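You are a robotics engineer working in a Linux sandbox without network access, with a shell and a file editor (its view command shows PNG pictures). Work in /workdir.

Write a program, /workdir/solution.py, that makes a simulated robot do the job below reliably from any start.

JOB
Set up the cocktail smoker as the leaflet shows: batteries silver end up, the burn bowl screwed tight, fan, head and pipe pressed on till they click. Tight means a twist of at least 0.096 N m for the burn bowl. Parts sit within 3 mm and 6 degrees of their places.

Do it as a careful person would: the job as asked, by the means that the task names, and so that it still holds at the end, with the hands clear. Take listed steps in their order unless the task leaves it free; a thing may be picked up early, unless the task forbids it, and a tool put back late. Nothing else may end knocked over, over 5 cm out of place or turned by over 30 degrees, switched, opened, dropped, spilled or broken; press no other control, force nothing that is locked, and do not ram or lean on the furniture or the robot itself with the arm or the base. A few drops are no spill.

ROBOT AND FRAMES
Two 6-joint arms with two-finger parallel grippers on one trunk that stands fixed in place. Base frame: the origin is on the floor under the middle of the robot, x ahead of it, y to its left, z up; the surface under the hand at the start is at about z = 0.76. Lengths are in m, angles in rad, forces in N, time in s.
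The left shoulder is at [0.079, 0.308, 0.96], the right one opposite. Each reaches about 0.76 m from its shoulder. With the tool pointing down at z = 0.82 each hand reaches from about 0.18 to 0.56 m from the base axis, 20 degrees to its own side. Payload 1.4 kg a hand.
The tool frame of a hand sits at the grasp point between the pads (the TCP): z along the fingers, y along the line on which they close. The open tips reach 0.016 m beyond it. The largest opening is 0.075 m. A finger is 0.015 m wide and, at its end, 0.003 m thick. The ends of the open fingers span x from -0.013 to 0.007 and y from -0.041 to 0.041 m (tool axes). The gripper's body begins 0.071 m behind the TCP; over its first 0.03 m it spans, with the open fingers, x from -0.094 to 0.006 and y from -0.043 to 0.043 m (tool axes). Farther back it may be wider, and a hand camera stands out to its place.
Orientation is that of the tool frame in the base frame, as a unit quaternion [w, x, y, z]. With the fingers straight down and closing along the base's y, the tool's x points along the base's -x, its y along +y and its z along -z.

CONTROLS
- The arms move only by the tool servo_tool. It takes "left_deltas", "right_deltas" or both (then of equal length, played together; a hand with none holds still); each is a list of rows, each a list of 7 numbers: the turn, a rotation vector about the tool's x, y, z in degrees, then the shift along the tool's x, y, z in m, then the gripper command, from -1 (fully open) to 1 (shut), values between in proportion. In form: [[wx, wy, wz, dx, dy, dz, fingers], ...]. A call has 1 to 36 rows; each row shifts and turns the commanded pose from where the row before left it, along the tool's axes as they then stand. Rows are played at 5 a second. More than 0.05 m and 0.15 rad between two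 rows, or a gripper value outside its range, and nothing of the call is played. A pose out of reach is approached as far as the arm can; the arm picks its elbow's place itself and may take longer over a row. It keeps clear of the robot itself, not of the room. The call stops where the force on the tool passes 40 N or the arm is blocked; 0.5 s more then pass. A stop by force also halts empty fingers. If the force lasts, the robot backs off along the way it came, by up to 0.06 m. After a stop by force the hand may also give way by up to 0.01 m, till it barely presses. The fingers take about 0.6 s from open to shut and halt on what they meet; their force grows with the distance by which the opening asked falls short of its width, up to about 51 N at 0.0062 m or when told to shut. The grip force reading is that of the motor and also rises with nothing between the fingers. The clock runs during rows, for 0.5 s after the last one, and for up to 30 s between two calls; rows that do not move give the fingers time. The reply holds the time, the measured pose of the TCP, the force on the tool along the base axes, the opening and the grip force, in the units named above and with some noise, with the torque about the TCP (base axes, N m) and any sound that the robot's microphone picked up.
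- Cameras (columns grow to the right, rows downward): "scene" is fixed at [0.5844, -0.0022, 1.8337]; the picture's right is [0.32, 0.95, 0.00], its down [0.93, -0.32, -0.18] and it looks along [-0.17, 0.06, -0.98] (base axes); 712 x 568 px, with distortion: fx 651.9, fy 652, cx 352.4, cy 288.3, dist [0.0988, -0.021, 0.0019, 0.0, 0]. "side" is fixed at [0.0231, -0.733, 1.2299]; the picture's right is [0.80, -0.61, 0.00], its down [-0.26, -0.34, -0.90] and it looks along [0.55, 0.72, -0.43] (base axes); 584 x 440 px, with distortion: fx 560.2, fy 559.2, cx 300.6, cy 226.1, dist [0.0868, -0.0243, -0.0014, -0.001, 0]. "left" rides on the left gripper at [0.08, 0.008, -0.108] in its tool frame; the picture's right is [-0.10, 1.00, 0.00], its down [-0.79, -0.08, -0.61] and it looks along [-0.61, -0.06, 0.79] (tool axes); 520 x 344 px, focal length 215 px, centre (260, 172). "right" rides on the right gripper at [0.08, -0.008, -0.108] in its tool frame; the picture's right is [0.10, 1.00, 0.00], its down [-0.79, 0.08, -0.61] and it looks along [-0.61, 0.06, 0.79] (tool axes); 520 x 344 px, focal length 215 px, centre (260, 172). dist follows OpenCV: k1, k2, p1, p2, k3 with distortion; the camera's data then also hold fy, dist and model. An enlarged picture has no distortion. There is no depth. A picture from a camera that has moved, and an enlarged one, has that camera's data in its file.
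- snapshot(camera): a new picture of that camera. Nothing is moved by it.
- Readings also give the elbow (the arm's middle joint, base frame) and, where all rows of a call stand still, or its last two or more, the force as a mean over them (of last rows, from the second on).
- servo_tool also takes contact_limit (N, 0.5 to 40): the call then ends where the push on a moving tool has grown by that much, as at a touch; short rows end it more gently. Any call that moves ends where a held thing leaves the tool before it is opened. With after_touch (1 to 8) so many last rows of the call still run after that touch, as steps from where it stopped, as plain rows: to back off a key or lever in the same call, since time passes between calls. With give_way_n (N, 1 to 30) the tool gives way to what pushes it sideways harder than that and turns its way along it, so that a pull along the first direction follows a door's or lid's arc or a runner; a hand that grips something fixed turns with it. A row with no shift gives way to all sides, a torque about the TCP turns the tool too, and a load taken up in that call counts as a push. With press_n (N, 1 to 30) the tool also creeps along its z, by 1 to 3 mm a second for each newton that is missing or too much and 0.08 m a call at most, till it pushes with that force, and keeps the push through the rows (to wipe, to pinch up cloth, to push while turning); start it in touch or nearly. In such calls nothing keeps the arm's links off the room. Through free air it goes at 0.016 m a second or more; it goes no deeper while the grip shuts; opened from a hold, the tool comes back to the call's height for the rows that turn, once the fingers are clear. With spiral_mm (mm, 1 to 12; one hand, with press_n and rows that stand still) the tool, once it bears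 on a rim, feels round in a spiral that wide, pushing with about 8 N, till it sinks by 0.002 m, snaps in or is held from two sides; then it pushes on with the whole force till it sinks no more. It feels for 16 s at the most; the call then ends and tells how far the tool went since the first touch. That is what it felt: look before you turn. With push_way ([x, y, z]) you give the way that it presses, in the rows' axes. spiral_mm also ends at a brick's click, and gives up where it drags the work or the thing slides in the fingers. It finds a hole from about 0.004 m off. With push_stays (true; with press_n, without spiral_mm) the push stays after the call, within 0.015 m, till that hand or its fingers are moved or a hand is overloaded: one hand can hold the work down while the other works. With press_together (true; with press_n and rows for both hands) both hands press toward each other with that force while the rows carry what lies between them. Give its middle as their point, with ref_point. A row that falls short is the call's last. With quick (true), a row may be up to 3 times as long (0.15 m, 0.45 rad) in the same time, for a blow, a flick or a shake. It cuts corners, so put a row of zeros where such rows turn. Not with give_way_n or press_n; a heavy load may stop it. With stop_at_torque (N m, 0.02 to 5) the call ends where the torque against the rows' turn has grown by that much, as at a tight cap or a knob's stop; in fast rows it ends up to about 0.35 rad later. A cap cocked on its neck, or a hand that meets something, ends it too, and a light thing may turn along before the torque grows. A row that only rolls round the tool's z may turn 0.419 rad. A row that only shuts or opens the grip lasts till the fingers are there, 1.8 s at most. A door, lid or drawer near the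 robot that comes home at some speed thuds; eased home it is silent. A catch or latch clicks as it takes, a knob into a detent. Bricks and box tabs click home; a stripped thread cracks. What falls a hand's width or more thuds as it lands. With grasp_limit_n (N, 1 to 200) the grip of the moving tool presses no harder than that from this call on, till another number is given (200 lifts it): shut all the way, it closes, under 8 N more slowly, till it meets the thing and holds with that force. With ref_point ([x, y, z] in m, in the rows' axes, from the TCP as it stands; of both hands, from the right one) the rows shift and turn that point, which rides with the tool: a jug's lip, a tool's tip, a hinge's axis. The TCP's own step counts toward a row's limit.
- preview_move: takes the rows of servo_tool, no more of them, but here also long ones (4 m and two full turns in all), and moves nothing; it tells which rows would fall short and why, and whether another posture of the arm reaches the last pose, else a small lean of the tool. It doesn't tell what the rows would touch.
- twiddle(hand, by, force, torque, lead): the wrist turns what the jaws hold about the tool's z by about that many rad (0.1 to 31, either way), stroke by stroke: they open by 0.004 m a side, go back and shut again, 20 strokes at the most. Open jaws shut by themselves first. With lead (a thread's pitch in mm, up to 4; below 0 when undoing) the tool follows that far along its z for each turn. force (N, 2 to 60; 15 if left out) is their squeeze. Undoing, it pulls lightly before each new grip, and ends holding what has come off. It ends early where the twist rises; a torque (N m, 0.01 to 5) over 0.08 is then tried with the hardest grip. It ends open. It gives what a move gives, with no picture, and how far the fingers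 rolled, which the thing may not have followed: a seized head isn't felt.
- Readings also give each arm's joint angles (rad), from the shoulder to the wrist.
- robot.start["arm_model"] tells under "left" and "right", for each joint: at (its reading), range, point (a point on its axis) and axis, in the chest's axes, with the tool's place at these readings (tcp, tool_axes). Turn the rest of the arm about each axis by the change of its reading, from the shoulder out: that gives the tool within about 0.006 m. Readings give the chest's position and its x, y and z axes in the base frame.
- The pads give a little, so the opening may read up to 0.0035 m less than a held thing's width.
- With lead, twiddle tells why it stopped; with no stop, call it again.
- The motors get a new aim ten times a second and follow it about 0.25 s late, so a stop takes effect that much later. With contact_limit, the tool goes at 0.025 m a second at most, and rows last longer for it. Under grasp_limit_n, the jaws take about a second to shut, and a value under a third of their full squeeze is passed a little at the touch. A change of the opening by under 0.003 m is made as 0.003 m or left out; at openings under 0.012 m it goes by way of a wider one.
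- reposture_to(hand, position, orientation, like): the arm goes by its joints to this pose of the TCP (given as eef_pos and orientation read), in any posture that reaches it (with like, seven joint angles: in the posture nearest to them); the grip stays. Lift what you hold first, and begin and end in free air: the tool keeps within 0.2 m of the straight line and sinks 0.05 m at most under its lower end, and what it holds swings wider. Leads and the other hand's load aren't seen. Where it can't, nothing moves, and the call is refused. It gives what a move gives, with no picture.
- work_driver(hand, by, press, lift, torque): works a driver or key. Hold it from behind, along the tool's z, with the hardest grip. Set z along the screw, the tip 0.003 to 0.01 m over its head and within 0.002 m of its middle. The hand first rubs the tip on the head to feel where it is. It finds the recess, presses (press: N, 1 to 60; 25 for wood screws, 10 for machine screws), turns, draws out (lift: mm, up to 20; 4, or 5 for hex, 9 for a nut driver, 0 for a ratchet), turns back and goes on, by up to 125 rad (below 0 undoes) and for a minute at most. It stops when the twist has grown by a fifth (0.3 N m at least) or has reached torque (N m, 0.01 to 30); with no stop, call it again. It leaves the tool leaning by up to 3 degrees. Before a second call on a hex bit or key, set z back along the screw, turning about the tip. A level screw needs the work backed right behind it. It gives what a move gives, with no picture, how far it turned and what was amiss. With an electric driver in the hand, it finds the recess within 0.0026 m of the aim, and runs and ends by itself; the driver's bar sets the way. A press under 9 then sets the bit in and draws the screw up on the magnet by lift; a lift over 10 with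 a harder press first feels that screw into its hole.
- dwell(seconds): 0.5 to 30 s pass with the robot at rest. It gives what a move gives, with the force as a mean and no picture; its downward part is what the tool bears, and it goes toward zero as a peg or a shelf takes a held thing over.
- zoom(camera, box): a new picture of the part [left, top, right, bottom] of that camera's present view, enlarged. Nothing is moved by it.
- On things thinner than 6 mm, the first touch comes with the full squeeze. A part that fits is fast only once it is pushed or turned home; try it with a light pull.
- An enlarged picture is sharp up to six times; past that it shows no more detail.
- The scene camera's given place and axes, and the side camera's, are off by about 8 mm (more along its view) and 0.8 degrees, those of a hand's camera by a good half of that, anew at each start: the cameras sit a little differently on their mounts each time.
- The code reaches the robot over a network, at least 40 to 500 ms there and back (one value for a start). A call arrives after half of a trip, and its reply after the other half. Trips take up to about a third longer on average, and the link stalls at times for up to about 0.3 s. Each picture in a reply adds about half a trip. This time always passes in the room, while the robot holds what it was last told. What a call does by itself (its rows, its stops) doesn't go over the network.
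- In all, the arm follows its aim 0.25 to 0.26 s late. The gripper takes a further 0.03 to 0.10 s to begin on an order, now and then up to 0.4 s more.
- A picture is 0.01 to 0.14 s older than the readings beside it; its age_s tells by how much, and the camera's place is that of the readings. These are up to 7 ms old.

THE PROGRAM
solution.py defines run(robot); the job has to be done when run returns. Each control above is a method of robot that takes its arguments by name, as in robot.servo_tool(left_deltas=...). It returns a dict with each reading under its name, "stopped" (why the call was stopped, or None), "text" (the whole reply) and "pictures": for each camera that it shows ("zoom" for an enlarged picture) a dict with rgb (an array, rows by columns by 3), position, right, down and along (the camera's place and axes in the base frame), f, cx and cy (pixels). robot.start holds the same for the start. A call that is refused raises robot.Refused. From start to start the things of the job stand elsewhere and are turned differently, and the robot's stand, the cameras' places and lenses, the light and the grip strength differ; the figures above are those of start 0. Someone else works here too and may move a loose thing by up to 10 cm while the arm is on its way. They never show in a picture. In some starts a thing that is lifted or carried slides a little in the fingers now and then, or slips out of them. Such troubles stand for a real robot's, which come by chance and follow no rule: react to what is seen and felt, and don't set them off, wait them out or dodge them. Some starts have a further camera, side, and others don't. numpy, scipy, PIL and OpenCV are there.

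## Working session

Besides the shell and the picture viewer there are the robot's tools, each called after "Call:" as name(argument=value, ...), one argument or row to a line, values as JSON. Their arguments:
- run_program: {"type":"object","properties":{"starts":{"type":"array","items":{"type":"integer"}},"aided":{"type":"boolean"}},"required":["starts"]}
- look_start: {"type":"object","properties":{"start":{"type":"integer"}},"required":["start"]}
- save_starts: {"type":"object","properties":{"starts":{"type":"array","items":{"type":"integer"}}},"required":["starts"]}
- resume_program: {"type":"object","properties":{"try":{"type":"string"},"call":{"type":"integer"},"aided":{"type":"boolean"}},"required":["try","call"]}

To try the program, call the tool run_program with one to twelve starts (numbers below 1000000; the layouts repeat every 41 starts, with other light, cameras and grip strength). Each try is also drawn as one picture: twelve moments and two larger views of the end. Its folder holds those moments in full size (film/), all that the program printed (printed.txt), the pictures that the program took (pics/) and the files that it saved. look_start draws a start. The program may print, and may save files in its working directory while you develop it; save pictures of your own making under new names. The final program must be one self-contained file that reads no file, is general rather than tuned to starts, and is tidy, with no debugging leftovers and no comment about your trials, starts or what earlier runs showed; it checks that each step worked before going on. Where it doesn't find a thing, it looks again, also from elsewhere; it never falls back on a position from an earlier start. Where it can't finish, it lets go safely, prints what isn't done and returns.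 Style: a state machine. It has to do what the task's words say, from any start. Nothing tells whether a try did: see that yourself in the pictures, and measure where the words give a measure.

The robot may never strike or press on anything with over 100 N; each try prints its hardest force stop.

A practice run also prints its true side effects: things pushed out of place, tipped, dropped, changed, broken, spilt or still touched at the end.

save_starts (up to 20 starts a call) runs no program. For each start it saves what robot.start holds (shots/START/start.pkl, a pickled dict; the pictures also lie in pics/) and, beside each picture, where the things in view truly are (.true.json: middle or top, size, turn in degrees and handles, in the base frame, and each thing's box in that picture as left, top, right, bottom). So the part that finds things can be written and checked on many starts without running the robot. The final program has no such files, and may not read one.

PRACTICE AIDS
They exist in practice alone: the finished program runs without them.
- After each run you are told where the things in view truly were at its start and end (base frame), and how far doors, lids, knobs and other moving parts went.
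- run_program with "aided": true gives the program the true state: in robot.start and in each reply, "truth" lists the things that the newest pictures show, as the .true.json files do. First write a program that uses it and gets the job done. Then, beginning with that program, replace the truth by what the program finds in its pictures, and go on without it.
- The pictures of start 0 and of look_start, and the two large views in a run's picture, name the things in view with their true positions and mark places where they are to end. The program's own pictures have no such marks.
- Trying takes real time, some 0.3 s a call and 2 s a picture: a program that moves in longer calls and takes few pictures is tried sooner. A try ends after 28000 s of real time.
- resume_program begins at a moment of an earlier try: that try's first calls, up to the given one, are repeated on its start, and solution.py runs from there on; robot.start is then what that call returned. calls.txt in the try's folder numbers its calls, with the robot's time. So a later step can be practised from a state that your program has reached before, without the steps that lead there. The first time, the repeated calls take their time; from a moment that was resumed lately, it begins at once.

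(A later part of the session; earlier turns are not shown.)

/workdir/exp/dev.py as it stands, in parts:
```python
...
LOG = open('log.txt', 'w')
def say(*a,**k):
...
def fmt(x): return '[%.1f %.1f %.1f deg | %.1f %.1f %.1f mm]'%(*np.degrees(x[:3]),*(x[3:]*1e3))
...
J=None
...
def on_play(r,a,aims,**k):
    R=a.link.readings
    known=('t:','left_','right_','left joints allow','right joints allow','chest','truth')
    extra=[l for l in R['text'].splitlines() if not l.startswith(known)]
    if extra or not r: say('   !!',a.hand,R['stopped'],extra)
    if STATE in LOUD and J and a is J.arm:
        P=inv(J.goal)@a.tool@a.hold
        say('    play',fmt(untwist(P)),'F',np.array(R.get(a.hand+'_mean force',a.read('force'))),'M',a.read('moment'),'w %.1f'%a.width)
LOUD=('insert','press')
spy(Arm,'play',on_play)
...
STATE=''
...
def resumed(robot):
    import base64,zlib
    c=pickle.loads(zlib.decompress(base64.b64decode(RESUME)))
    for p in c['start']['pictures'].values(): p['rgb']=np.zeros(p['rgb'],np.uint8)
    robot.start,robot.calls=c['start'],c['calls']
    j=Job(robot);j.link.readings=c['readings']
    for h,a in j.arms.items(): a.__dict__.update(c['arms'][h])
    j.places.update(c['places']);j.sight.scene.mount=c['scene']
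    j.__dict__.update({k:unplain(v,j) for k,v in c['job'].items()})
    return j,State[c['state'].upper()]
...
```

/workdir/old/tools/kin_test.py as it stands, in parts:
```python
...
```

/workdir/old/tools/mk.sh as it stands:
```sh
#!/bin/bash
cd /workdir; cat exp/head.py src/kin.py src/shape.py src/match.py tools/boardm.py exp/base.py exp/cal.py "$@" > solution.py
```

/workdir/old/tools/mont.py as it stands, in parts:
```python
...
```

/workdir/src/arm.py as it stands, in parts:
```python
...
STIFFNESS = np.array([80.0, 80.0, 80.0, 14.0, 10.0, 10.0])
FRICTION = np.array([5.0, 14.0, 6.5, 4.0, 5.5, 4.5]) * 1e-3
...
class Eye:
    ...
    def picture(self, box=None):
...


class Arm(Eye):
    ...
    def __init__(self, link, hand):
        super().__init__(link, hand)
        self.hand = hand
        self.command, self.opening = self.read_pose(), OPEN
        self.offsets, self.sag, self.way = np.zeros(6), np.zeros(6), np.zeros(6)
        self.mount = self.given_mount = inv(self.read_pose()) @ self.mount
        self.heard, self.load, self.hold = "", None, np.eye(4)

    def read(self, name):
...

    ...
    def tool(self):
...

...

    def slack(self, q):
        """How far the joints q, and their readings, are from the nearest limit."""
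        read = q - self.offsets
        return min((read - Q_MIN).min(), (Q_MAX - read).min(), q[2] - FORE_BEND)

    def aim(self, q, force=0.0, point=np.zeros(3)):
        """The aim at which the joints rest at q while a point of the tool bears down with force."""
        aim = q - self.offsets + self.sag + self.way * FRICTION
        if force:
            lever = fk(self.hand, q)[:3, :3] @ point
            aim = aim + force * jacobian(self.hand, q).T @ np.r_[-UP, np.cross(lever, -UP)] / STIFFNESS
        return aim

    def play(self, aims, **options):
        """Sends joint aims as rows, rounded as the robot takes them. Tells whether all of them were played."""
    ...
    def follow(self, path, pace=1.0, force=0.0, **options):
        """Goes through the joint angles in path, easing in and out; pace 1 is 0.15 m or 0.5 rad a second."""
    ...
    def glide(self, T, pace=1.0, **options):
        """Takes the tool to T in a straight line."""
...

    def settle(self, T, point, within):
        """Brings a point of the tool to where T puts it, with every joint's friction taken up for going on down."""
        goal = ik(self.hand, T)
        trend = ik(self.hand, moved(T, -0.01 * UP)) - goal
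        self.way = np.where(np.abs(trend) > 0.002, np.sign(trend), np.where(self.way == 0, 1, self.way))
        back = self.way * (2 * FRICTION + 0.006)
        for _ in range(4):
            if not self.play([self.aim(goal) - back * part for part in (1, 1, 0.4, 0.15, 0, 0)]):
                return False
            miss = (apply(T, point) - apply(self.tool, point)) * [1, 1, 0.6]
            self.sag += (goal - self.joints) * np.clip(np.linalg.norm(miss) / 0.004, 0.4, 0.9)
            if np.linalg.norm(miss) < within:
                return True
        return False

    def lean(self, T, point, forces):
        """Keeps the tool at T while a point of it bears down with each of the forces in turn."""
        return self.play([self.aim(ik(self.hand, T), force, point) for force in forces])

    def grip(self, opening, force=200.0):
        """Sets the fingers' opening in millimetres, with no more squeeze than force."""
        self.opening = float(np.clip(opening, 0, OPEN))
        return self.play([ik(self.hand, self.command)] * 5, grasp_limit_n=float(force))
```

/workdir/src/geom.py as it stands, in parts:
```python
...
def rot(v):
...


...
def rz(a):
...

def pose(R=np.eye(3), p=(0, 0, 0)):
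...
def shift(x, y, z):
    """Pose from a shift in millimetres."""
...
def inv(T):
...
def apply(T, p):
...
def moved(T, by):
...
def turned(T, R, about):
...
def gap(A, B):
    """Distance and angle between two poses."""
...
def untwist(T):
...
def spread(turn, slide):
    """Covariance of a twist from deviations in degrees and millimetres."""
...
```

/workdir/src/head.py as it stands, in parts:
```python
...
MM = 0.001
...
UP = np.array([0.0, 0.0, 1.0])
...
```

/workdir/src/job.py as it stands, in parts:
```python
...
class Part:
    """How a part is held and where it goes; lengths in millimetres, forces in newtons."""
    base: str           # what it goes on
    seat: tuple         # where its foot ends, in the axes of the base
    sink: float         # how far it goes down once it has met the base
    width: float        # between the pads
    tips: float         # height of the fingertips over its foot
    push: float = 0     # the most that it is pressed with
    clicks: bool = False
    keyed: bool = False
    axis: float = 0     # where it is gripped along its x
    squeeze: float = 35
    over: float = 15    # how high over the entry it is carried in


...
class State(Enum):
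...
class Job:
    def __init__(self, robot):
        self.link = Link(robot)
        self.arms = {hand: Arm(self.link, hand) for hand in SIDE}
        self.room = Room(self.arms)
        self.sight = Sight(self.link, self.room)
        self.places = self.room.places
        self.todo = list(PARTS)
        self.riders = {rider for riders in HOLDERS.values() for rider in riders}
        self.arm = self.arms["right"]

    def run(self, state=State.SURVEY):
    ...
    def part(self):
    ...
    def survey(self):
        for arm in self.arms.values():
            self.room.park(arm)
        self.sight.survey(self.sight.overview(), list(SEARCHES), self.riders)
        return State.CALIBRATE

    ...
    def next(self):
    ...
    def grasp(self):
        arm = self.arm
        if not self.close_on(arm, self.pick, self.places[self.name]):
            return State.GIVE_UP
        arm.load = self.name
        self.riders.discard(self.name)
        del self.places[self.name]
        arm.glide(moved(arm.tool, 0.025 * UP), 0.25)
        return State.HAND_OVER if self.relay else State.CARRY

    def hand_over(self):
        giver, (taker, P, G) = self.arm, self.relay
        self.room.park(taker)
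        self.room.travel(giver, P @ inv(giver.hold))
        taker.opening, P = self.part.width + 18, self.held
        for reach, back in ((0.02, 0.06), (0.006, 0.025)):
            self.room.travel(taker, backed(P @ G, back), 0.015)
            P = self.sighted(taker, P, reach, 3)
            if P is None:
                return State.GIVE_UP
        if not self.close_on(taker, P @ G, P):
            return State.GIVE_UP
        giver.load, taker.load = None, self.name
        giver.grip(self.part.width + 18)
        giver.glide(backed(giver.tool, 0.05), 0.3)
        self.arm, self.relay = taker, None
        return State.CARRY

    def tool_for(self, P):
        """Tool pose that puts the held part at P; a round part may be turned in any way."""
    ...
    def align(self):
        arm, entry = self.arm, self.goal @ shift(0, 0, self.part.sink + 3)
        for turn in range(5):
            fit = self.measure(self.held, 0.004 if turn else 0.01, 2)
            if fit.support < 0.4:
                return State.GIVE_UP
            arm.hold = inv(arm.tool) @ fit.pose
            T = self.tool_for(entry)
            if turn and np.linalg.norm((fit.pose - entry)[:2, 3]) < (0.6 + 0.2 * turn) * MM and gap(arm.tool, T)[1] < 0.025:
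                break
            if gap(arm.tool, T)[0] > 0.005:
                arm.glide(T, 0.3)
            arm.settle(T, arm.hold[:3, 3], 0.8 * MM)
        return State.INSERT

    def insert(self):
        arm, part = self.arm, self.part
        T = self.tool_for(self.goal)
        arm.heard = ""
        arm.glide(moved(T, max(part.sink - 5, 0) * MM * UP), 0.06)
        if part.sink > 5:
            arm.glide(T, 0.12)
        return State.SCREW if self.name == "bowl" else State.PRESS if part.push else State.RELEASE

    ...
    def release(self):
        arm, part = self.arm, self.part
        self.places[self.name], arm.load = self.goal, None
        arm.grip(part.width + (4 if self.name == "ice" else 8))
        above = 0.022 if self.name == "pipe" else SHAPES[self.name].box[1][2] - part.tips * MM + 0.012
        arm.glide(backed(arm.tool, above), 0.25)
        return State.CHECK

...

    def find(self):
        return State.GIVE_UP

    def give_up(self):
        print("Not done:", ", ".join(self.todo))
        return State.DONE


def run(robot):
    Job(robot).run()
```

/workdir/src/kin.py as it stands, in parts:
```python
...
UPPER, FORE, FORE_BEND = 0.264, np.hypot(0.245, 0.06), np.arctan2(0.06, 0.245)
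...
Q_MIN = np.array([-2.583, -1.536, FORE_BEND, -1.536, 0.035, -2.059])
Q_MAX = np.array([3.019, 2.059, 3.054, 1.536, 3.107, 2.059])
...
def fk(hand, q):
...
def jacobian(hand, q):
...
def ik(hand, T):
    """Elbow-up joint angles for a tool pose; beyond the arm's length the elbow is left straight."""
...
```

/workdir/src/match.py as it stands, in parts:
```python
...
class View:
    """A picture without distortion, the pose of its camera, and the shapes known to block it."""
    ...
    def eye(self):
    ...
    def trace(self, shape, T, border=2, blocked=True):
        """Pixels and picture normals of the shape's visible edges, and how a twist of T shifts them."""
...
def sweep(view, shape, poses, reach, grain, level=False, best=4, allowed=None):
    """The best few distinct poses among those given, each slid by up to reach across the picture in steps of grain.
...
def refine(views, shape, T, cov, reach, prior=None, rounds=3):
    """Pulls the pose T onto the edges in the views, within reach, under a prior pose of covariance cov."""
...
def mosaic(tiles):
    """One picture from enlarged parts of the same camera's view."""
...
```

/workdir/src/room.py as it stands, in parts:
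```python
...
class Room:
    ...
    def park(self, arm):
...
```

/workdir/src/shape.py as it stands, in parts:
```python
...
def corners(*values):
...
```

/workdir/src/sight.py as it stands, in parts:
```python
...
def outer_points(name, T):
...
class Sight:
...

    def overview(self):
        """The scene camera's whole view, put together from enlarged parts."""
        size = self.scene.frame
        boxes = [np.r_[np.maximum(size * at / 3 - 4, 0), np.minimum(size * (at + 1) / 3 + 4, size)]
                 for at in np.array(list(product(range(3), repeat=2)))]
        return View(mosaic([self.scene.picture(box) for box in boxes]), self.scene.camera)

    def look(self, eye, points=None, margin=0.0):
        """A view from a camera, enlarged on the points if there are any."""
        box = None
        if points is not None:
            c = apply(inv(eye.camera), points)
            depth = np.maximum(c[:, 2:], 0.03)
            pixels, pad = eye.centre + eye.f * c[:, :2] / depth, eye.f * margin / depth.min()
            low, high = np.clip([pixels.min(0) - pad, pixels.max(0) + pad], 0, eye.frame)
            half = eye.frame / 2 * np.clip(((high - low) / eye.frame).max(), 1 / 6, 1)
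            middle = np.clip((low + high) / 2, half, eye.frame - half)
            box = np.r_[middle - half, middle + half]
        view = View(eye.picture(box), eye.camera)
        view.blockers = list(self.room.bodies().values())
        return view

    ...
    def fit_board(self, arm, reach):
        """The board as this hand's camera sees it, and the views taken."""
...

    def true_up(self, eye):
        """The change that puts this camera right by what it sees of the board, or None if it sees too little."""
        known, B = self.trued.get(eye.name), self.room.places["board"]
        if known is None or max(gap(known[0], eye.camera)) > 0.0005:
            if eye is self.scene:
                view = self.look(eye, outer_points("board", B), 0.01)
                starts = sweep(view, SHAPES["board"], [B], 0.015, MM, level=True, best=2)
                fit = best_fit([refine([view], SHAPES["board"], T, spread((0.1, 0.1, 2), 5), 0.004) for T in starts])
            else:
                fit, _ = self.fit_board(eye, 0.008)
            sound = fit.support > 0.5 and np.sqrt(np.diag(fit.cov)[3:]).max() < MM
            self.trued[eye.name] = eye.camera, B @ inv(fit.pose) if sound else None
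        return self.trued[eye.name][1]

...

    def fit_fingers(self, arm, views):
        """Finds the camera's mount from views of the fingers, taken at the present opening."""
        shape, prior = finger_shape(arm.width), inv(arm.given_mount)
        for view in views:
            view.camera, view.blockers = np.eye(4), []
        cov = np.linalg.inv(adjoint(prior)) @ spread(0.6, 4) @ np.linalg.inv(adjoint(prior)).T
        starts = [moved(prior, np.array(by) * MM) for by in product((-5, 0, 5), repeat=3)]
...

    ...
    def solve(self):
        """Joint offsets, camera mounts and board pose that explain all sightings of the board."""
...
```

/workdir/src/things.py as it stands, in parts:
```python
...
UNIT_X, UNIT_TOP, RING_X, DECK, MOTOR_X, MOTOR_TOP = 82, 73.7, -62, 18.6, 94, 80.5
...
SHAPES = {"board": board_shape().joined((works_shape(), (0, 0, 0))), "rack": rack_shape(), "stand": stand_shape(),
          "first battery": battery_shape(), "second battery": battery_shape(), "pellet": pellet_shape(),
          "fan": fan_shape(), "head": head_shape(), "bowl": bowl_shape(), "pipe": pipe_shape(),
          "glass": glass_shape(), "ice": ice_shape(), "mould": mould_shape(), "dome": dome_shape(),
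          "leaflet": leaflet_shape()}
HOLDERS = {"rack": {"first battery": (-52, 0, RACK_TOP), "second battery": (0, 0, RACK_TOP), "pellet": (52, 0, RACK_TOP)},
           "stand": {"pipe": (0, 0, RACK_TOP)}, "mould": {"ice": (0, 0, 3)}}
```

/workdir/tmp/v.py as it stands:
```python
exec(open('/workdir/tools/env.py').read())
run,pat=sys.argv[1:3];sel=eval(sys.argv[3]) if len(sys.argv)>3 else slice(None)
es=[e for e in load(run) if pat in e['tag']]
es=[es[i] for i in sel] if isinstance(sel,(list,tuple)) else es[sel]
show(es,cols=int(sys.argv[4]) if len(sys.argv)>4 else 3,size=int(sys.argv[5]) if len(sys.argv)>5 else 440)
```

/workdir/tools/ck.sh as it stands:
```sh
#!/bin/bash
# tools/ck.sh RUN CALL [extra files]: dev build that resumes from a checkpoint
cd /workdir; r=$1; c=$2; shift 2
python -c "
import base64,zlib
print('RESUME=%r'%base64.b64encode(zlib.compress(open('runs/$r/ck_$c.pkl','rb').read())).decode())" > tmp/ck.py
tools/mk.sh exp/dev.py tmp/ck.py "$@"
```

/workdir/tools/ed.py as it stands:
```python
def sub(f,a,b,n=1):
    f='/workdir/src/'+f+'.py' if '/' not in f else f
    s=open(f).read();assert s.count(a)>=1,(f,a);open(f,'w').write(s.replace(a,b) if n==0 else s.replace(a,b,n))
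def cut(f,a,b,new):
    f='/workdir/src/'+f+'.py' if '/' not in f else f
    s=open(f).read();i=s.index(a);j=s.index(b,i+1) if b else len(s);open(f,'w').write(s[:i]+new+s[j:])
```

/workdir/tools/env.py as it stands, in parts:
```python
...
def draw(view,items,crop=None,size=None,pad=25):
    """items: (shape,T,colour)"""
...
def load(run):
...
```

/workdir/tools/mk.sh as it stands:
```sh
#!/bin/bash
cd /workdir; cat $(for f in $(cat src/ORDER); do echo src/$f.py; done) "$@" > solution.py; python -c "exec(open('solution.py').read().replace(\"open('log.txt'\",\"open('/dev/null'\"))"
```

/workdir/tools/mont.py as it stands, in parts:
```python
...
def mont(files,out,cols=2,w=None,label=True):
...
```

View /workdir/tmp/a.png

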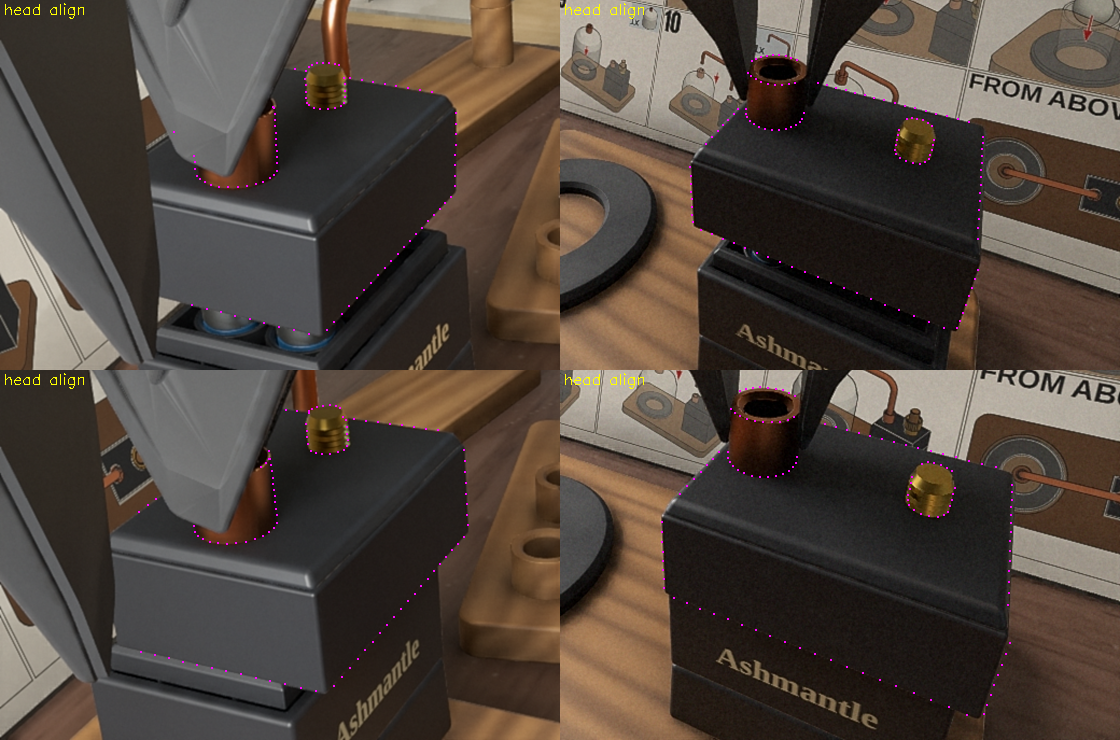

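```bash
cd /workdir && sed -n '76,84p' runs/015_start2/calls.txt; ls runs/015_start2/pics | wc -l; python - <<'E'
import json,glob
for f in sorted(glob.glob('/workdir/runs/015_start2/pics/*.json'))[4:]:
    d=json.load(open(f))
    if d['position'][2]>1.5 and int(f.split('/')[-1][:3])>20: print(f,d)
E
```

```text
76 112.5 s zoom
77 112.6 s zoom
78 112.9 s zoom
79 113.0 s snapshot
80 113.3 s zoom
81 113.5 s zoom
82 113.7 s zoom
83 113.8 s zoom
84 116.0 s servo_tool
310
/workdir/runs/015_start2/pics/096_zoom.json {'position': [0.1554, 0.0873, 1.8644], 'right': [-0.3215, -0.9469, 0.0], 'down': [-0.9214, 0.3128, -0.2304], 'along': [0.2182, -0.0741, -0.9731], 'f': 2602.2, 'cx': 657.1, 'cy': 436.7, 'age_s': 0.057}
```

```bash
cd /workdir && cat > tmp/t9.py <<'E'
exec(open('/workdir/tools/env.py').read())
c=pickle.load(open('runs/015_start2/ck_63.pkl','rb'))
d=json.load(open('runs/015_start2/pics/096_zoom.json'));d['rgb']=cv2.imread('runs/015_start2/pics/096_zoom.png')[...,::-1]
v=View(d,c['scene']);B=c['places']['board']
starts=sweep(v,SHAPES['board'],[B],.015,MM,level=True,best=2)
for T in starts:
    f=refine([v],SHAPES['board'],T,spread((.1,.1,2),5),.004);print(f.support,f.count,np.sqrt(np.diag(f.cov))*1e3,untwist(inv(B)@f.pose)*1e3)
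mont([draw(v,[(SHAPES['board'],f.pose,(255,0,255))])],'tmp/a.png',1)
for k in range(12):
    p=pickle.load(open(f'shots/{k}/start.pkl','rb'))['pictures']['scene'];print(k,p['position'],p['f'],p.get('dist'),p['rgb'].shape)
E
python tmp/t9.py
```

```text
0.5356009998591086 378 [1.45 1.4  1.19 0.1  0.29 0.84] [-2.32  0.05  2.19  0.21  0.94 -5.81]
0.347866272680678 391 [1.5  1.55 1.25 0.11 0.33 0.96] [-0.23 -0.05  5.41  4.54  0.78 -6.27]
0 [ 0.58 -0.    1.83] 651.9 [ 0.1  -0.02  0.    0.    0.  ] (568, 712, 3)
1 [0.53 0.15 1.89] 517.6 [ 0.1  -0.02  0.    0.    0.  ] (568, 712, 3)
2 [0.16 0.09 1.86] 509.1 [ 0.1  -0.02  0.    0.    0.  ] (568, 712, 3)
3 [0.66 0.15 1.83] 493.9 [ 0.1  -0.02  0.    0.    0.  ] (568, 712, 3)
4 [0.14 0.27 1.85] 571.8 [ 0.1  -0.02  0.    0.    0.  ] (568, 712, 3)
5 [ 0.48 -0.32  1.82] 473.9 [ 0.1  -0.02  0.    0.    0.  ] (568, 712, 3)
6 [0.25 0.28 1.78] 532.5 [ 0.1  -0.02  0.    0.    0.  ] (568, 712, 3)
7 [ 0.03 -0.13  2.19] 755.3 [ 0.1  -0.02  0.    0.    0.  ] (568, 712, 3)
8 [ 0.07 -0.06  1.86] 563.6 [ 0.1  -0.02  0.    0.    0.  ] (568, 712, 3)
9 [0.18 0.18 1.78] 641.5 [ 0.1  -0.02  0.    0.    0.  ] (568, 712, 3)
10 [0.03 0.13 2.2 ] 722.7 [ 0.1  -0.02  0.    0.    0.  ] (568, 712, 3)
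11 [0.5  0.   1.87] 570.5 [ 0.1  -0.02  0.    0.    0.  ] (568, 712, 3)
```

View /workdir/tmp/a.png

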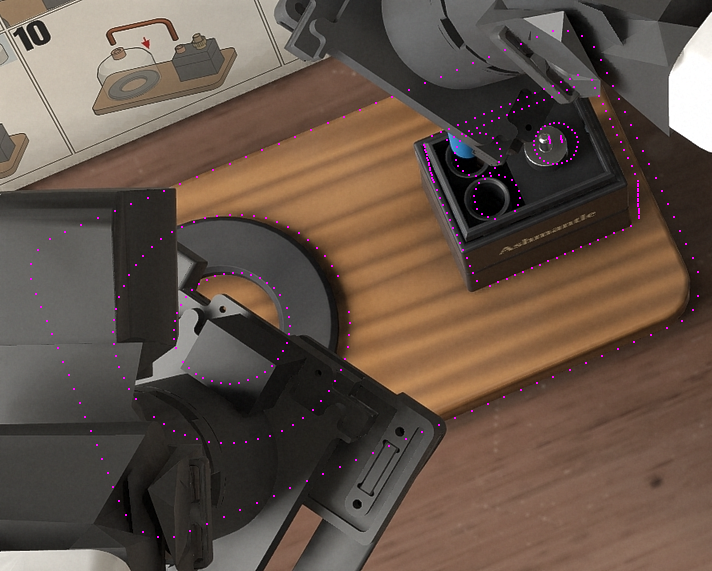

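```bash
cd /workdir && python - <<'E'
exec(open('/workdir/tools/ed.py').read())
# --- arm
cut('arm','    def settle(','    def lean(','''    def settle(self, T, point, within):
        """Brings a point of the tool to where T puts it, with every joint's friction taken up for going on down."""
        goal, sag = ik(self.hand, T), self.sag
        trend = ik(self.hand, moved(T, -0.01 * UP)) - goal
        self.way = np.where(np.abs(trend) > 0.002, np.sign(trend), np.where(self.way == 0, 1, self.way))
        back = self.way * (2 * FRICTION + 0.006)
        for _ in range(3):
            self.play([self.aim(goal) - back * part for part in (1, 1, 0.4, 0.15, 0, 0)])
            miss = np.linalg.norm((apply(T, point) - apply(self.tool, point)) * [1, 1, 0.6])
            self.sag = self.sag + np.clip(goal - self.joints, -0.012, 0.012) * np.clip(miss / 0.004, 0.4, 0.9)
            if miss < within:
                break
        if miss > 0.003:
            self.sag = sag
        return miss <= 0.003

    def weigh(self, T):
        """Allows for the weight of a load that has just been lifted to T."""
        self.bare = self.sag
        if T[2, 3] - self.tool[2, 3] > 0.003:
            self.sag = self.sag + 0.8 * np.clip(ik(self.hand, T) - self.joints, -0.04, 0.04) * [0, 1, 1, 1, 1, 0]

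    def unload(self):
        self.load, self.sag = None, self.bare

''')
sub('arm','self.offsets, self.sag, self.way = np.zeros(6), np.zeros(6), np.zeros(6)','self.offsets, self.sag, self.bare, self.way = np.zeros((4, 6))')
# --- sight
cut('sight','    def overview(','    def look(','''    def overview(self, eye, count):
        """A camera's whole view, put together from count by count enlarged parts."""
        boxes = [np.r_[np.maximum(eye.frame * at / count - 4, 0), np.minimum(eye.frame * (at + 1) / count + 4, eye.frame)]
                 for at in corners(range(count), range(count))]
        return View(mosaic([eye.picture(box) for box in boxes]), eye.camera)

''')
cut('sight','    def true_up(','    def fit_fingers(','''    def true_up(self, arm):
        """The change that puts this hand's camera right by what it sees of the board, or None if it sees too little."""
        known = self.trued.get(arm)
        if known is None or max(gap(known[0], arm.camera)) > 0.0005:
            fit, _ = self.fit_board(arm, 0.01)
            sound = fit.support > 0.5 and np.sqrt(np.diag(fit.cov)[3:]).max() < MM
            self.trued[arm] = arm.camera, self.room.places["board"] @ inv(fit.pose) if sound else None
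        return self.trued[arm][1]

    def views_of(self, name, T, reach):
        """Close views of a thing near the pose T on the board, from each hand whose camera the board puts right."""
        views = []
        for arm in self.room.arms.values():
            change = self.true_up(arm)
            if change is not None:
                views.append(self.look(arm, outer_points(name, inv(change) @ T), reach))
                views[-1].camera = change @ arm.camera
        return views

''')
# --- job
sub('job','self.sight.overview(), list','self.sight.overview(self.sight.scene, 3), list')
sub('job','''        arm.glide(moved(arm.tool, 0.025 * UP), 0.25)
''','''        T = moved(arm.tool, 0.03 * UP)
        arm.glide(T, 0.25)
        arm.weigh(T)
''')
sub('job','''        giver.load, taker.load = None, self.name
''','''        giver.unload()
        taker.load, taker.bare = self.name, taker.sag
''')
sub('job','''        self.places[self.name], arm.load = self.goal, None
''','''        self.places[self.name] = self.goal
        arm.unload()
''')
sub('job','self.part.sink + 3)','self.part.sink + 7)')
sub('job','over: float = 15 ','over: float = 22 ')
sub('job','''            arm.settle(T, arm.hold[:3, 3], 0.8 * MM)
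        return State.INSERT''','''            if not arm.settle(T, arm.hold[:3, 3], 0.8 * MM):
                arm.glide(moved(T, 0.012 * UP), 0.3)
        return State.INSERT''')
sub('job','''        arm.glide(moved(T, max(part.sink - 5, 0) * MM * UP), 0.06)
''','''        arm.glide(moved(T, max(part.sink - 5, 0) * MM * UP), 0.08)
''')
cut('job','    def find(','    def give_up(','''    def find(self):
        for arm in self.arms.values():
            self.room.park(arm)
        holder = next((holder for holder, riders in HOLDERS.items() if self.name in riders), self.name)
        self.finds += 1
        found = self.sight.survey(self.sight.overview(self.sight.scene, 3), [holder], self.riders)
        return State.APPROACH if found and self.finds < 8 else State.GIVE_UP

''')
sub('job','''        self.arm = self.arms["right"]
''','''        self.arm, self.finds = self.arms["right"], 0
''')
# --- dev
sub('exp/dev.py','''    if STATE in LOUD and J and a is J.arm:
''','''    if J and J.todo and J.part.base in J.places:
        print(a.link.robot.calls,STATE,a.hand,len(aims),'part',fmt(untwist(inv(J.goal)@a.tool@a.hold)) if a.load else '','lag',((np.array(aims[-1])+a.offsets-a.joints)*1e3).round(),'way',a.way.astype(int),'sag',(a.sag*1e3).round(),'F',a.read('force'),'M',a.read('moment'),'w %.1f'%a.width,file=TRACE,flush=True)
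    if STATE in LOUD and J and a is J.arm:
''')
sub('exp/dev.py',"LOUD=('insert','press')","LOUD=('insert','press','screw');TRACE=open('log.txt'.replace('log','trace'),'w') if LOG.name!='/dev/null' else LOG")
sub('exp/dev.py',"known=('t:',","known=('stops so far','t:',")
sub('exp/dev.py',"""    j.__dict__.update({k:unplain""","""    for a in j.arms.values(): a.bare=getattr(a,'bare',a.sag)
    j.__dict__.update({k:unplain""")
E
tools/ck.sh 015_start2 204; ls runs/015_start2/ck*
```

```text
runs/015_start2/ck_106.pkl
runs/015_start2/ck_115.pkl
runs/015_start2/ck_132.pkl
runs/015_start2/ck_144.pkl
runs/015_start2/ck_154.pkl
runs/015_start2/ck_182.pkl
runs/015_start2/ck_195.pkl
runs/015_start2/ck_204.pkl
runs/015_start2/ck_260.pkl
runs/015_start2/ck_279.pkl
runs/015_start2/ck_281.pkl
runs/015_start2/ck_63.pkl
runs/015_start2/ck_72.pkl
runs/015_start2/ck_94.pkl
```

Call:
resume_program(
  try="015_start2",
  call=204,
)

```text
start 2: the program ran to its end; ended at 384 s after 104 calls; force stops 0; side effects: sm bowl is still touched; picture: runs/016_start2/film.png
truly, at the start (base frame, m): battery middle [0.518, -0.104, 0.799], turned -74.0 degrees; battery middle [0.532, -0.154, 0.799], turned -74.0 degrees; oak pellet middle [0.546, -0.204, 0.789], turned -74.0 degrees; rocks glass middle [0.337, 0.311, 0.792], turned -90.0 degrees; ice ball middle [0.464, 0.449, 0.783], turned -121.0 degrees; smoke dome middle [0.519, 0.323, 0.825], turned -80.0 degrees; fan wheel middle [0.385, -0.079, 0.767], turned -57.0 degrees; smoker head middle [0.421, -0.212, 0.782], turned -61.0 degrees; burn bowl middle [0.484, -0.287, 0.773], turned -99.0 degrees; smoke pipe middle [0.637, -0.21, 0.815], turned 88.0 degrees; saucer middle [0.276, -0.767, 0.93], turned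 -175.0 degrees; smoker board middle [0.519, 0.107, 0.806], turned -85.0 degrees; top left island unit drawer middle [0.031, -0.714, 0.783], slid to 0.0 (shut 0.0, open 0.475); hibiscus bottle middle [0.577, -0.619, 0.793], turned 8.0 degrees; parts holder middle [0.532, -0.154, 0.774], turned -74.0 degrees; leaflet middle [0.692, 0.114, 0.905], turned -84.0 degrees
truly, at the end (base frame, m): battery middle [0.536, 0.045, 0.829], turned -41.0 degrees; battery middle [0.515, 0.043, 0.829], turned -66.0 degrees; oak pellet middle [0.546, -0.206, 0.789], turned -73.0 degrees; rocks glass middle [0.337, 0.311, 0.792], turned -90.0 degrees; ice ball middle [0.464, 0.449, 0.783], turned -121.0 degrees; smoke dome middle [0.519, 0.323, 0.825], turned -80.0 degrees; fan wheel middle [0.528, 0.013, 0.849], turned -37.0 degrees; smoker head middle [0.527, 0.025, 0.857], turned -86.0 degrees; burn bowl middle [0.528, 0.007, 0.881], turned -74.0 degrees; smoke pipe middle [0.637, -0.21, 0.815], turned 88.0 degrees; smoker board middle [0.52, 0.107, 0.806], turned -85.0 degrees; leaflet middle [0.692, 0.114, 0.905], turned -84.0 degrees; parts holder middle [0.531, -0.156, 0.774], turned -73.0 degrees; parts holder middle [0.637, -0.211, 0.791], turned -92.0 degrees; ice mould middle [0.464, 0.449, 0.765], turned -121.0 degrees; dish cloth middle [0.932, 0.14, 0.761], its own corners [[1.077, 0.308, 0.761], [0.775, 0.285, 0.762], [0.793, -0.018, 0.761], [1.094, 0.005, 0.763]], 100% lying open
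truly, parts that move: top left island unit drawer slides from 0 (shut) to 475 (open) mm: 0 at the start, 0 to 0 on the way, 0 at the end
Not done: bowl, pellet, glass, ice, dome, pipe
```

```bash
cd /workdir; cut -c1-170 runs/016_start2/log.txt | head -50; grep -v check runs/016_start2/trace.txt | head -12 | cut -c1-230; head -3 runs/016_start2/calls.txt; tail -1 runs/016_start2/calls.txt
```

```text
== carry ['head'] t 266.8 real 248 call 204
== align ['head'] t 272.7 real 257 call 205
  locate head 0.74 229 moved [3.7 1.7 1.8 deg | -0.4 1.3 -3.7 mm] goal [3.7 1.6 2.2 deg | -0.9 0.6 23.4 mm] 2
  settle False [-5.57 -5.25 -7.79]
  locate head 0.48 203 moved [1.0 0.9 -0.5 deg | -1.2 4.3 6.4 mm] goal [0.1 -0.1 -0.8 deg | 10.7 -5.9 16.7 mm] 2
  settle False [-1.76 -4.73 -1.49]
  locate head 0.62 249 moved [-1.1 -1.1 -0.5 deg | 3.5 -4.7 -8.1 mm] goal [0.1 -1.1 -0.8 deg | 8.8 -6.6 6.4 mm] 2
  settle False [-6.23 -7.11 -9.36]
  locate head 0.65 260 moved [0.2 0.3 0.4 deg | -0.7 -0.7 0.3 mm] goal [0.2 0.1 0.2 deg | 7.6 -10.2 19.6 mm] 2
  settle False [-9.08 -7.11  4.02]
  locate head 0.69 249 moved [0.2 -0.1 0.8 deg | -2.0 -1.4 0.6 mm] goal [0.5 -0.2 0.7 deg | 7.3 -10.3 19.6 mm] 2
  settle False [-8.76 -7.26  3.41]
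== insert ['head'] t 320.5 real 360 call 258
    play [1.2 1.0 0.3 deg | -2.0 -1.0 0.9 mm] F [-1.  -0.1  3.3] M [-0.04, -0.04, 0.01] w 16.4
    play [1.3 0.9 -0.1 deg | 0.9 0.4 1.0 mm] F [-0.9  0.8  2.4] M [-0.04, -0.02, -0.03] w 16.4
== press ['head'] t 325.4 real 370 call 260
    play [1.2 0.9 -0.1 deg | 0.6 -0.0 -0.2 mm] F [-1.19 -0.3   4.45] M [-0.03, -0.04, 0.02] w 16.4
    play [1.1 0.8 -0.1 deg | 0.8 -0.5 -1.4 mm] F [-1.71 -0.12  8.16] M [-0.1, -0.05, -0.01] w 16.4
    play [1.1 0.6 0.0 deg | 0.1 -0.4 -2.6 mm] F [-1.63  0.4  12.51] M [-0.24, -0.04, -0.01] w 16.4
   !! right None ['heard: snap']
    play [0.8 0.4 -0.0 deg | 0.1 -1.1 -7.1 mm] F [-2.11 -0.2  15.4 ] M [-0.12, 0.05, -0.06] w 16.4
    play [1.3 0.6 -0.1 deg | 0.0 0.9 -2.7 mm] F [0.4 0.8 3.5] M [-0.11, -0.07, -0.06] w 16.4
    play [1.2 0.6 -0.1 deg | 0.0 0.2 -2.7 mm] F [-0.1  0.   2. ] M [-0.1, -0.03, 0.0] w 16.4
== release ['head'] t 336.1 real 392 call 266
  grip (26,) 26.6 0.1
== check ['head'] t 339.8 real 396 call 268
  grip (75.0,) 74.9 0.1
  locate head 0.70 198 moved [1.5 0.0 -0.3 deg | 0.1 0.4 -0.8 mm] goal [1.5 0.0 -0.3 deg | 0.1 0.4 -0.8 mm] 2
== approach ['bowl'] t 341.7 real 400 call 274
  plan ('right', '2.9', '(10 30)', '(35 30)')
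  locate bowl 0.87 120 moved [-0.7 0.5 -0.6 deg | -0.1 -2.8 -3.5 mm] 1
  locate bowl 0.87 122 moved [-0.7 0.4 0.0 deg | 0.1 -2.0 0.5 mm] 1
== grasp ['bowl'] t 350.2 real 408 call 278
  settle True [-0.58 -0.24 -1.59]
  grip (0, 35) 25.5 32.5
== carry ['bowl'] t 359.9 real 417 call 283
== align ['bowl'] t 365.2 real 426 call 284
  locate bowl 0.81 152 moved [-0.2 0.5 -0.0 deg | -1.1 -0.5 -0.1 mm] goal [-1.7 0.4 109.6 deg | -0.8 -4.6 27.5 mm] 2
  settle True [-1.   -0.07  0.35]
  locate bowl 0.71 170 moved [-0.2 0.3 0.0 deg | -0.8 2.2 -1.6 mm] goal [-0.3 -0.0 109.2 deg | -1.8 -2.4 14.8 mm] 2
  settle True [ 0.56 -0.43  1.08]
  locate bowl 0.70 168 moved [-0.1 -0.1 0.0 deg | 0.2 -0.0 0.8 mm] goal [0.2 -0.1 109.5 deg | 0.5 0.7 17.8 mm] 2
== insert ['bowl'] t 379.3 real 452 call 306
    play [0.1 0.1 109.5 deg | -2.4 -1.7 3.5 mm] F [ 0.7 -0.2  0.9] M [-0.01, 0.08, 0.01] w 25.5
    play [0.0 -0.1 109.2 deg | 0.2 -0.0 2.2 mm] F [0.1 0.8 4.5] M [-0.03, 0.07, -0.1] w 25.5
== screw ['bowl'] t 384.2 real 461 call 308
== give_up ['bowl'] t 384.2 real 461 call 308
end
  first battery[0.0 0.0 0.0 deg | 62.6 10.2 43.7 mm]
  second battery[0.0 0.0 0.0 deg | 62.6 -10.2 43.7 mm]
205 carry right 22 part [0.1 -0.1 0.4 deg | -0.5 -0.7 27.1 mm] lag [  2.  18. -25.  15.   7.  11.] way [ 1  1 -1  1  1  1] sag [-1. -5.  3. -2.  0.  0.] F [-4.0, -3.1, -1.3] M [0.02, -0.02, 0.01] w 16.4
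214 align right 6 part [0.1 0.2 -0.0 deg | 5.8 -4.0 7.8 mm] lag [ -1.  40. -77.  48.   9.   8.] way [-1  1 -1  1  1  1] sag [-1. -5.  3. -2.  0.  0.] F [-0.2, 0.2, 0.0] M [0.05, -0.08, 0.05] w 16.4
215 align right 6 part [0.0 -0.2 -0.1 deg | 6.6 -4.4 5.6 mm] lag [ -2.  42. -90.  46.   4.   8.] way [-1  1 -1 -1  1  1] sag [-1. -5.  3. -2.  0.  0.] F [-2.1, -2.1, -0.1] M [0.07, -0.03, 0.03] w 16.4
216 align right 6 part [-0.1 -0.2 -0.1 deg | 6.4 -4.6 5.3 mm] lag [  2.  32. -59.  35.   3.  10.] way [-1  1 -1 -1  1  1] sag [ 3.  6. -8.  9. -2.  3.] F [-1.6, -0.4, 1.1] M [0.02, 0.04, -0.01] w 16.4
217 align right 6 part [0.0 -0.3 -0.3 deg | 4.7 -6.0 5.2 mm] lag [   1.   68. -121.   72.   -3.    7.] way [-1  1 -1 -1  1  1] sag [  6.  17. -19.  20.  -3.   5.] F [-0.1, 0.0, 4.2] M [0.07, -0.13, 0.01] w 16.4
218 align right 5 part [-0.9 -1.0 -0.3 deg | 12.1 -10.4 10.4 mm] lag [ -1. -13. -54.  24. -10.  -1.] way [-1 -1 -1  1 -1 -1] sag [-1. -5.  3. -2.  0.  0.] F [0.9, -0.3, -1.1] M [-0.03, -0.03, -0.02] w 16.4
224 align right 4 part [1.5 0.8 -0.3 deg | 4.0 -2.2 23.2 mm] lag [  6.  66. -72.  35.  -9.  -5.] way [ 1  1 -1 -1 -1 -1] sag [-1. -5.  3. -2.  0.  0.] F [-2.0, -2.5, 4.3] M [0.01, -0.07, -0.05] w 16.4
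225 align right 6 part [1.7 0.8 -0.1 deg | 3.8 -1.8 23.4 mm] lag [  6.  75. -90.  46. -10.  -3.] way [ 1  1 -1 -1 -1 -1] sag [-1. -5.  3. -2.  0.  0.] F [-1.1, -1.4, 3.4] M [0.03, -0.05, -0.02] w 16.4
226 align right 6 part [1.7 0.5 -0.1 deg | 3.7 -2.1 22.9 mm] lag [  5.  80. -93.  53. -18.  -0.] way [ 1  1 -1 -1 -1 -1] sag [ 0.  6. -8.  9. -4.  2.] F [-1.5, -1.3, 5.4] M [0.0, -0.05, -0.05] w 16.4
227 align right 6 part [0.9 0.2 -0.2 deg | 4.6 -2.2 11.5 mm] lag [  8.  68. -99.  68. -23.  -0.] way [ 1  1 -1 -1 -1 -1] sag [  0.  17. -19.  20. -12.   4.] F [-0.7, -1.3, 4.3] M [0.06, 0.02, 0.02] w 16.4
228 align right 5 part [1.1 0.0 -0.3 deg | 5.3 -2.0 14.5 mm] lag [  5.  -7. -59.  62. -17.  -3.] way [ 1 -1 -1  1 -1 -1] sag [-1. -5.  3. -2.  0.  0.] F [2.3, 0.4, -1.4] M [0.0, -0.08, 0.0] w 16.4
234 align right 4 part [0.5 0.2 -0.2 deg | 5.3 -6.2 17.2 mm] lag [  4.  -7.   0.  -4. -10.  -6.] way [ 1 -1 -1  1 -1 -1] sag [-1. -5.  3. -2.  0.  0.] F [1.7, 1.0, -0.2] M [-0.01, 0.0, -0.02] w 16.4
1 3.8 s servo_tool
2 6.6 s servo_tool
3 6.7 s zoom
308 384.2 s servo_tool
```

```bash
cd /workdir && cat > tmp/t9.py <<'E'
exec(open('/workdir/tools/env.py').read())
np.set_printoptions(precision=3)
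import glob
for run in ('015_start2','016_start2','015_start0'):
  for f in sorted(glob.glob(f'runs/{run}/ck_*'),key=lambda s:int(s.split('_')[-1][:-4])):
    c=pickle.load(open(f,'rb'));a=c['arms']['right'];R=c['readings']
    w,x,y,z=R['right_orientation'];T=pose(Rotation.from_quat([x,y,z,w]).as_matrix(),R['right_eef_pos'])
    if c['state'] in('press','screw'): print(run,c['calls'],c['state'],c['job']['todo'][0],'read',ik('right',T),'cmd',ik('right',a['command']))
  print('offsets',a['offsets'],c['arms']['left']['offsets'],FORE_BEND)
c=pickle.load(open('runs/015_start2/ck_204.pkl','rb'));a=c['arms']['right']
goal=c['places']['board']@shift(UNIT_X,0,UNIT_TOP)
for z in (28,13,0):
    q=ik('right',goal@shift(0,0,z)@inv(a['hold']));print(z,q,q-a['offsets'])
    H=shift(-.4,1.3,-3.7)@pose(rot(np.radians([3.7,1.7,1.8])));q=ik('right',goal@shift(0,0,z)@inv(a['hold']@H));print('  slid',q,q-a['offsets'])
E
python tmp/t9.py; cat tools/kin_test.py | head -30; grep -il preview exp/* old/exp/* | head
```

```text
015_start2 94 press first battery read [ 0.618  1.006  0.846  0.728  1.483 -0.143] cmd [ 0.616  1.025  0.845  0.725  1.478 -0.143]
015_start2 132 press second battery read [0.679 0.928 0.999 0.67  1.696 0.212] cmd [0.68  0.939 1.006 0.663 1.688 0.213]
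015_start2 182 press fan read [ 0.573  1.056  0.705  0.96   1.4   -0.351] cmd [ 0.576  1.06   0.725  0.946  1.405 -0.345]
015_start2 260 press head read [0.671 1.207 0.331 1.17  1.697 0.239] cmd [0.667 1.47  0.262 1.525 1.703 0.213]
offsets [ 0.003  0.009 -0.004  0.022  0.009 -0.002] [0.002 0.002 0.001 0.023 0.033 0.006] 0.2401710078601731
016_start2 260 press head read [0.66  1.22  0.293 1.145 1.673 0.236] cmd [0.655 1.258 0.259 1.196 1.679 0.241]
016_start2 308 screw bowl read [ 0.576  0.845  0.998  0.741  1.544 -0.02 ] cmd [ 0.571  0.853  1.009  0.721  1.548 -0.026]
offsets [ 0.003  0.009 -0.004  0.022  0.009 -0.002] [0.002 0.002 0.001 0.023 0.033 0.006] 0.2401710078601731
015_start0 98 press first battery read [ 0.437  0.891  1.077  0.686  1.458 -0.182] cmd [ 0.44   0.904  1.076  0.687  1.46  -0.186]
015_start0 149 press second battery read [0.48  0.916 1.011 0.831 1.626 0.167] cmd [0.483 0.931 1.008 0.835 1.622 0.165]
offsets [ 0.043  0.018 -0.032 -0.025  0.028  0.012] [-0.052  0.01   0.001  0.052 -0.009 -0.022] 0.2401710078601731
28 [0.67  1.037 0.592 1.005 1.682 0.202] [0.668 1.028 0.596 0.983 1.673 0.204]
  slid [0.668 1.207 0.24  1.261 1.686 0.233] [0.666 1.198 0.244 1.239 1.677 0.236]
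13 [0.67  1.016 0.691 0.927 1.682 0.202] [0.668 1.008 0.696 0.904 1.673 0.204]
  slid [0.668 1.234 0.24  1.234 1.686 0.233] [0.666 1.225 0.244 1.212 1.677 0.236]
0 [0.67  1.009 0.758 0.868 1.682 0.202] [0.668 1.    0.762 0.846 1.673 0.204]
  slid [0.668 1.257 0.24  1.211 1.686 0.233] [0.666 1.248 0.244 1.188 1.677 0.236]cat: tools/kin_test.py: No such file or directory
```

```bash
cd /workdir
python - <<'E'
exec(open('/workdir/tools/ed.py').read())
cut('arm','    def slack(','    def aim(','''    def slack(self, q):
        """How far the joints are from their nearest limit, in rad; 0.08 m of reach to spare count as one."""
        read = q - self.offsets
        spare = (UPPER + FORE) * (1 - np.cos(max(min(q[2], read[2]) - FORE_BEND, 0) / 2))
        return min((read - Q_MIN).min(), (Q_MAX - read).min(), spare / 0.08)

''')
E
cat > exp/e20.py <<'E'

def bowl_truth(j):
    r=j.link.robot.zoom(camera='left',box=[100.,60.,420.,280.])
    t=[x for x in r.get('truth',[]) if x['name']=='burn bowl']
    return t and (t[0]['centre'],t[0]['yaw'],t[0].get('tilt'))
def twist_of(arm,aim):
    q=arm.joints;Jm=jacobian(arm.hand,q)
    tau=(ik(arm.hand,arm.command)+arm.offsets-q-arm.sag-arm.way*FRICTION)*STIFFNESS
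    w=np.linalg.solve(Jm.T,tau);lever=(J.goal[:3,3]-arm.tool[:3,3])
    return w[:3],w[3:]-np.cross(lever,w[:3])
def screw(self):
    global STATE,J,LOUD
    STATE,J,LOUD='screw',self,()
    arm=self.arm
    T0=self.tool_for(self.goal@shift(0,0,3));axis=self.goal[:3,3]
    at_=lambda a:ik(arm.hand,turned(T0,rz(a),axis))
    say([(d,round(arm.slack(at_(np.radians(d))),2)) for d in range(-70,71,10)])
    lo,hi=np.radians(-40),np.radians(40);at=0
    arm.load=None
    say('truth',bowl_truth(self))
    for k,sq in enumerate(SQ):
        if k: arm.grip(0,sq)
        marks=np.linspace(at,lo,3)
        for a,b in zip(marks,marks[1:]):
            arm.follow([at_(x) for x in np.linspace(a,b,12)],.8,force=2)
            f,m=twist_of(arm,0)
            say(k,sq,'F',arm.read('force'),'M',arm.read('moment'),'own',f,m,'w %.1f'%arm.width,arm.read('grip_force'),(arm.tool[:3,3]-fk(arm.hand,at_(b))[:3,3])*1e3)
        arm.grip(35)
        say('truth',bowl_truth(self))
        arm.follow([at_(x) for x in np.linspace(lo,hi,20)],1.5);at=hi
    arm.glide(moved(arm.tool,.04*UP))
    return State.DONE
SQ=[35]+[12]*9
Job.screw=screw
E
tools/ck.sh 016_start2 308 exp/e20.py
```

```text
(no output)
```

Call:
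resume_program(
  try="016_start2",
  call=308,
  aided=true,
)

```text
start 2: the program ran to its end; ended at 496 s after 61 calls; force stops 0; side effects: none; picture: runs/017_start2/film.png
truly, at the start (base frame, m): battery middle [0.518, -0.104, 0.799], turned -74.0 degrees; battery middle [0.532, -0.154, 0.799], turned -74.0 degrees; oak pellet middle [0.546, -0.204, 0.789], turned -74.0 degrees; rocks glass middle [0.337, 0.311, 0.792], turned -90.0 degrees; ice ball middle [0.464, 0.449, 0.783], turned -121.0 degrees; smoke dome middle [0.519, 0.323, 0.825], turned -80.0 degrees; fan wheel middle [0.385, -0.079, 0.767], turned -57.0 degrees; smoker head middle [0.421, -0.212, 0.782], turned -61.0 degrees; burn bowl middle [0.484, -0.287, 0.773], turned -99.0 degrees; smoke pipe middle [0.637, -0.21, 0.815], turned 88.0 degrees; saucer middle [0.276, -0.767, 0.93], turned -175.0 degrees; smoker board middle [0.519, 0.107, 0.806], turned -85.0 degrees; top left island unit drawer middle [0.031, -0.714, 0.783], slid to 0.0 (shut 0.0, open 0.475); hibiscus bottle middle [0.577, -0.619, 0.793], turned 8.0 degrees; parts holder middle [0.532, -0.154, 0.774], turned -74.0 degrees; leaflet middle [0.692, 0.114, 0.905], turned -84.0 degrees
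truly, at the end (base frame, m): battery middle [0.534, 0.044, 0.829], turned -41.0 degrees; battery middle [0.513, 0.042, 0.829], turned -67.0 degrees; oak pellet middle [0.546, -0.206, 0.789], turned -73.0 degrees; rocks glass middle [0.337, 0.311, 0.792], turned -90.0 degrees; ice ball middle [0.464, 0.449, 0.783], turned -121.0 degrees; smoke dome middle [0.519, 0.323, 0.825], turned -80.0 degrees; fan wheel middle [0.526, 0.013, 0.849], turned -37.0 degrees; smoker head middle [0.525, 0.025, 0.857], turned -86.0 degrees; burn bowl middle [0.484, -0.287, 0.773], turned -99.0 degrees; smoke pipe middle [0.637, -0.21, 0.815], turned 88.0 degrees; smoker board middle [0.519, 0.106, 0.806], turned -85.0 degrees; parts holder middle [0.637, -0.211, 0.791], turned -92.0 degrees; parts holder middle [0.531, -0.156, 0.774], turned -73.0 degrees; leaflet middle [0.692, 0.114, 0.905], turned -84.0 degrees; hibiscus bottle middle [0.577, -0.619, 0.793], turned 8.0 degrees; lime bottle middle [0.669, -0.611, 0.793], turned 10.0 degrees
truly, parts that move: top left island unit drawer slides from 0 (shut) to 475 (open) mm: 0 at the start, 0 to 0 on the way, 0 at the end
```

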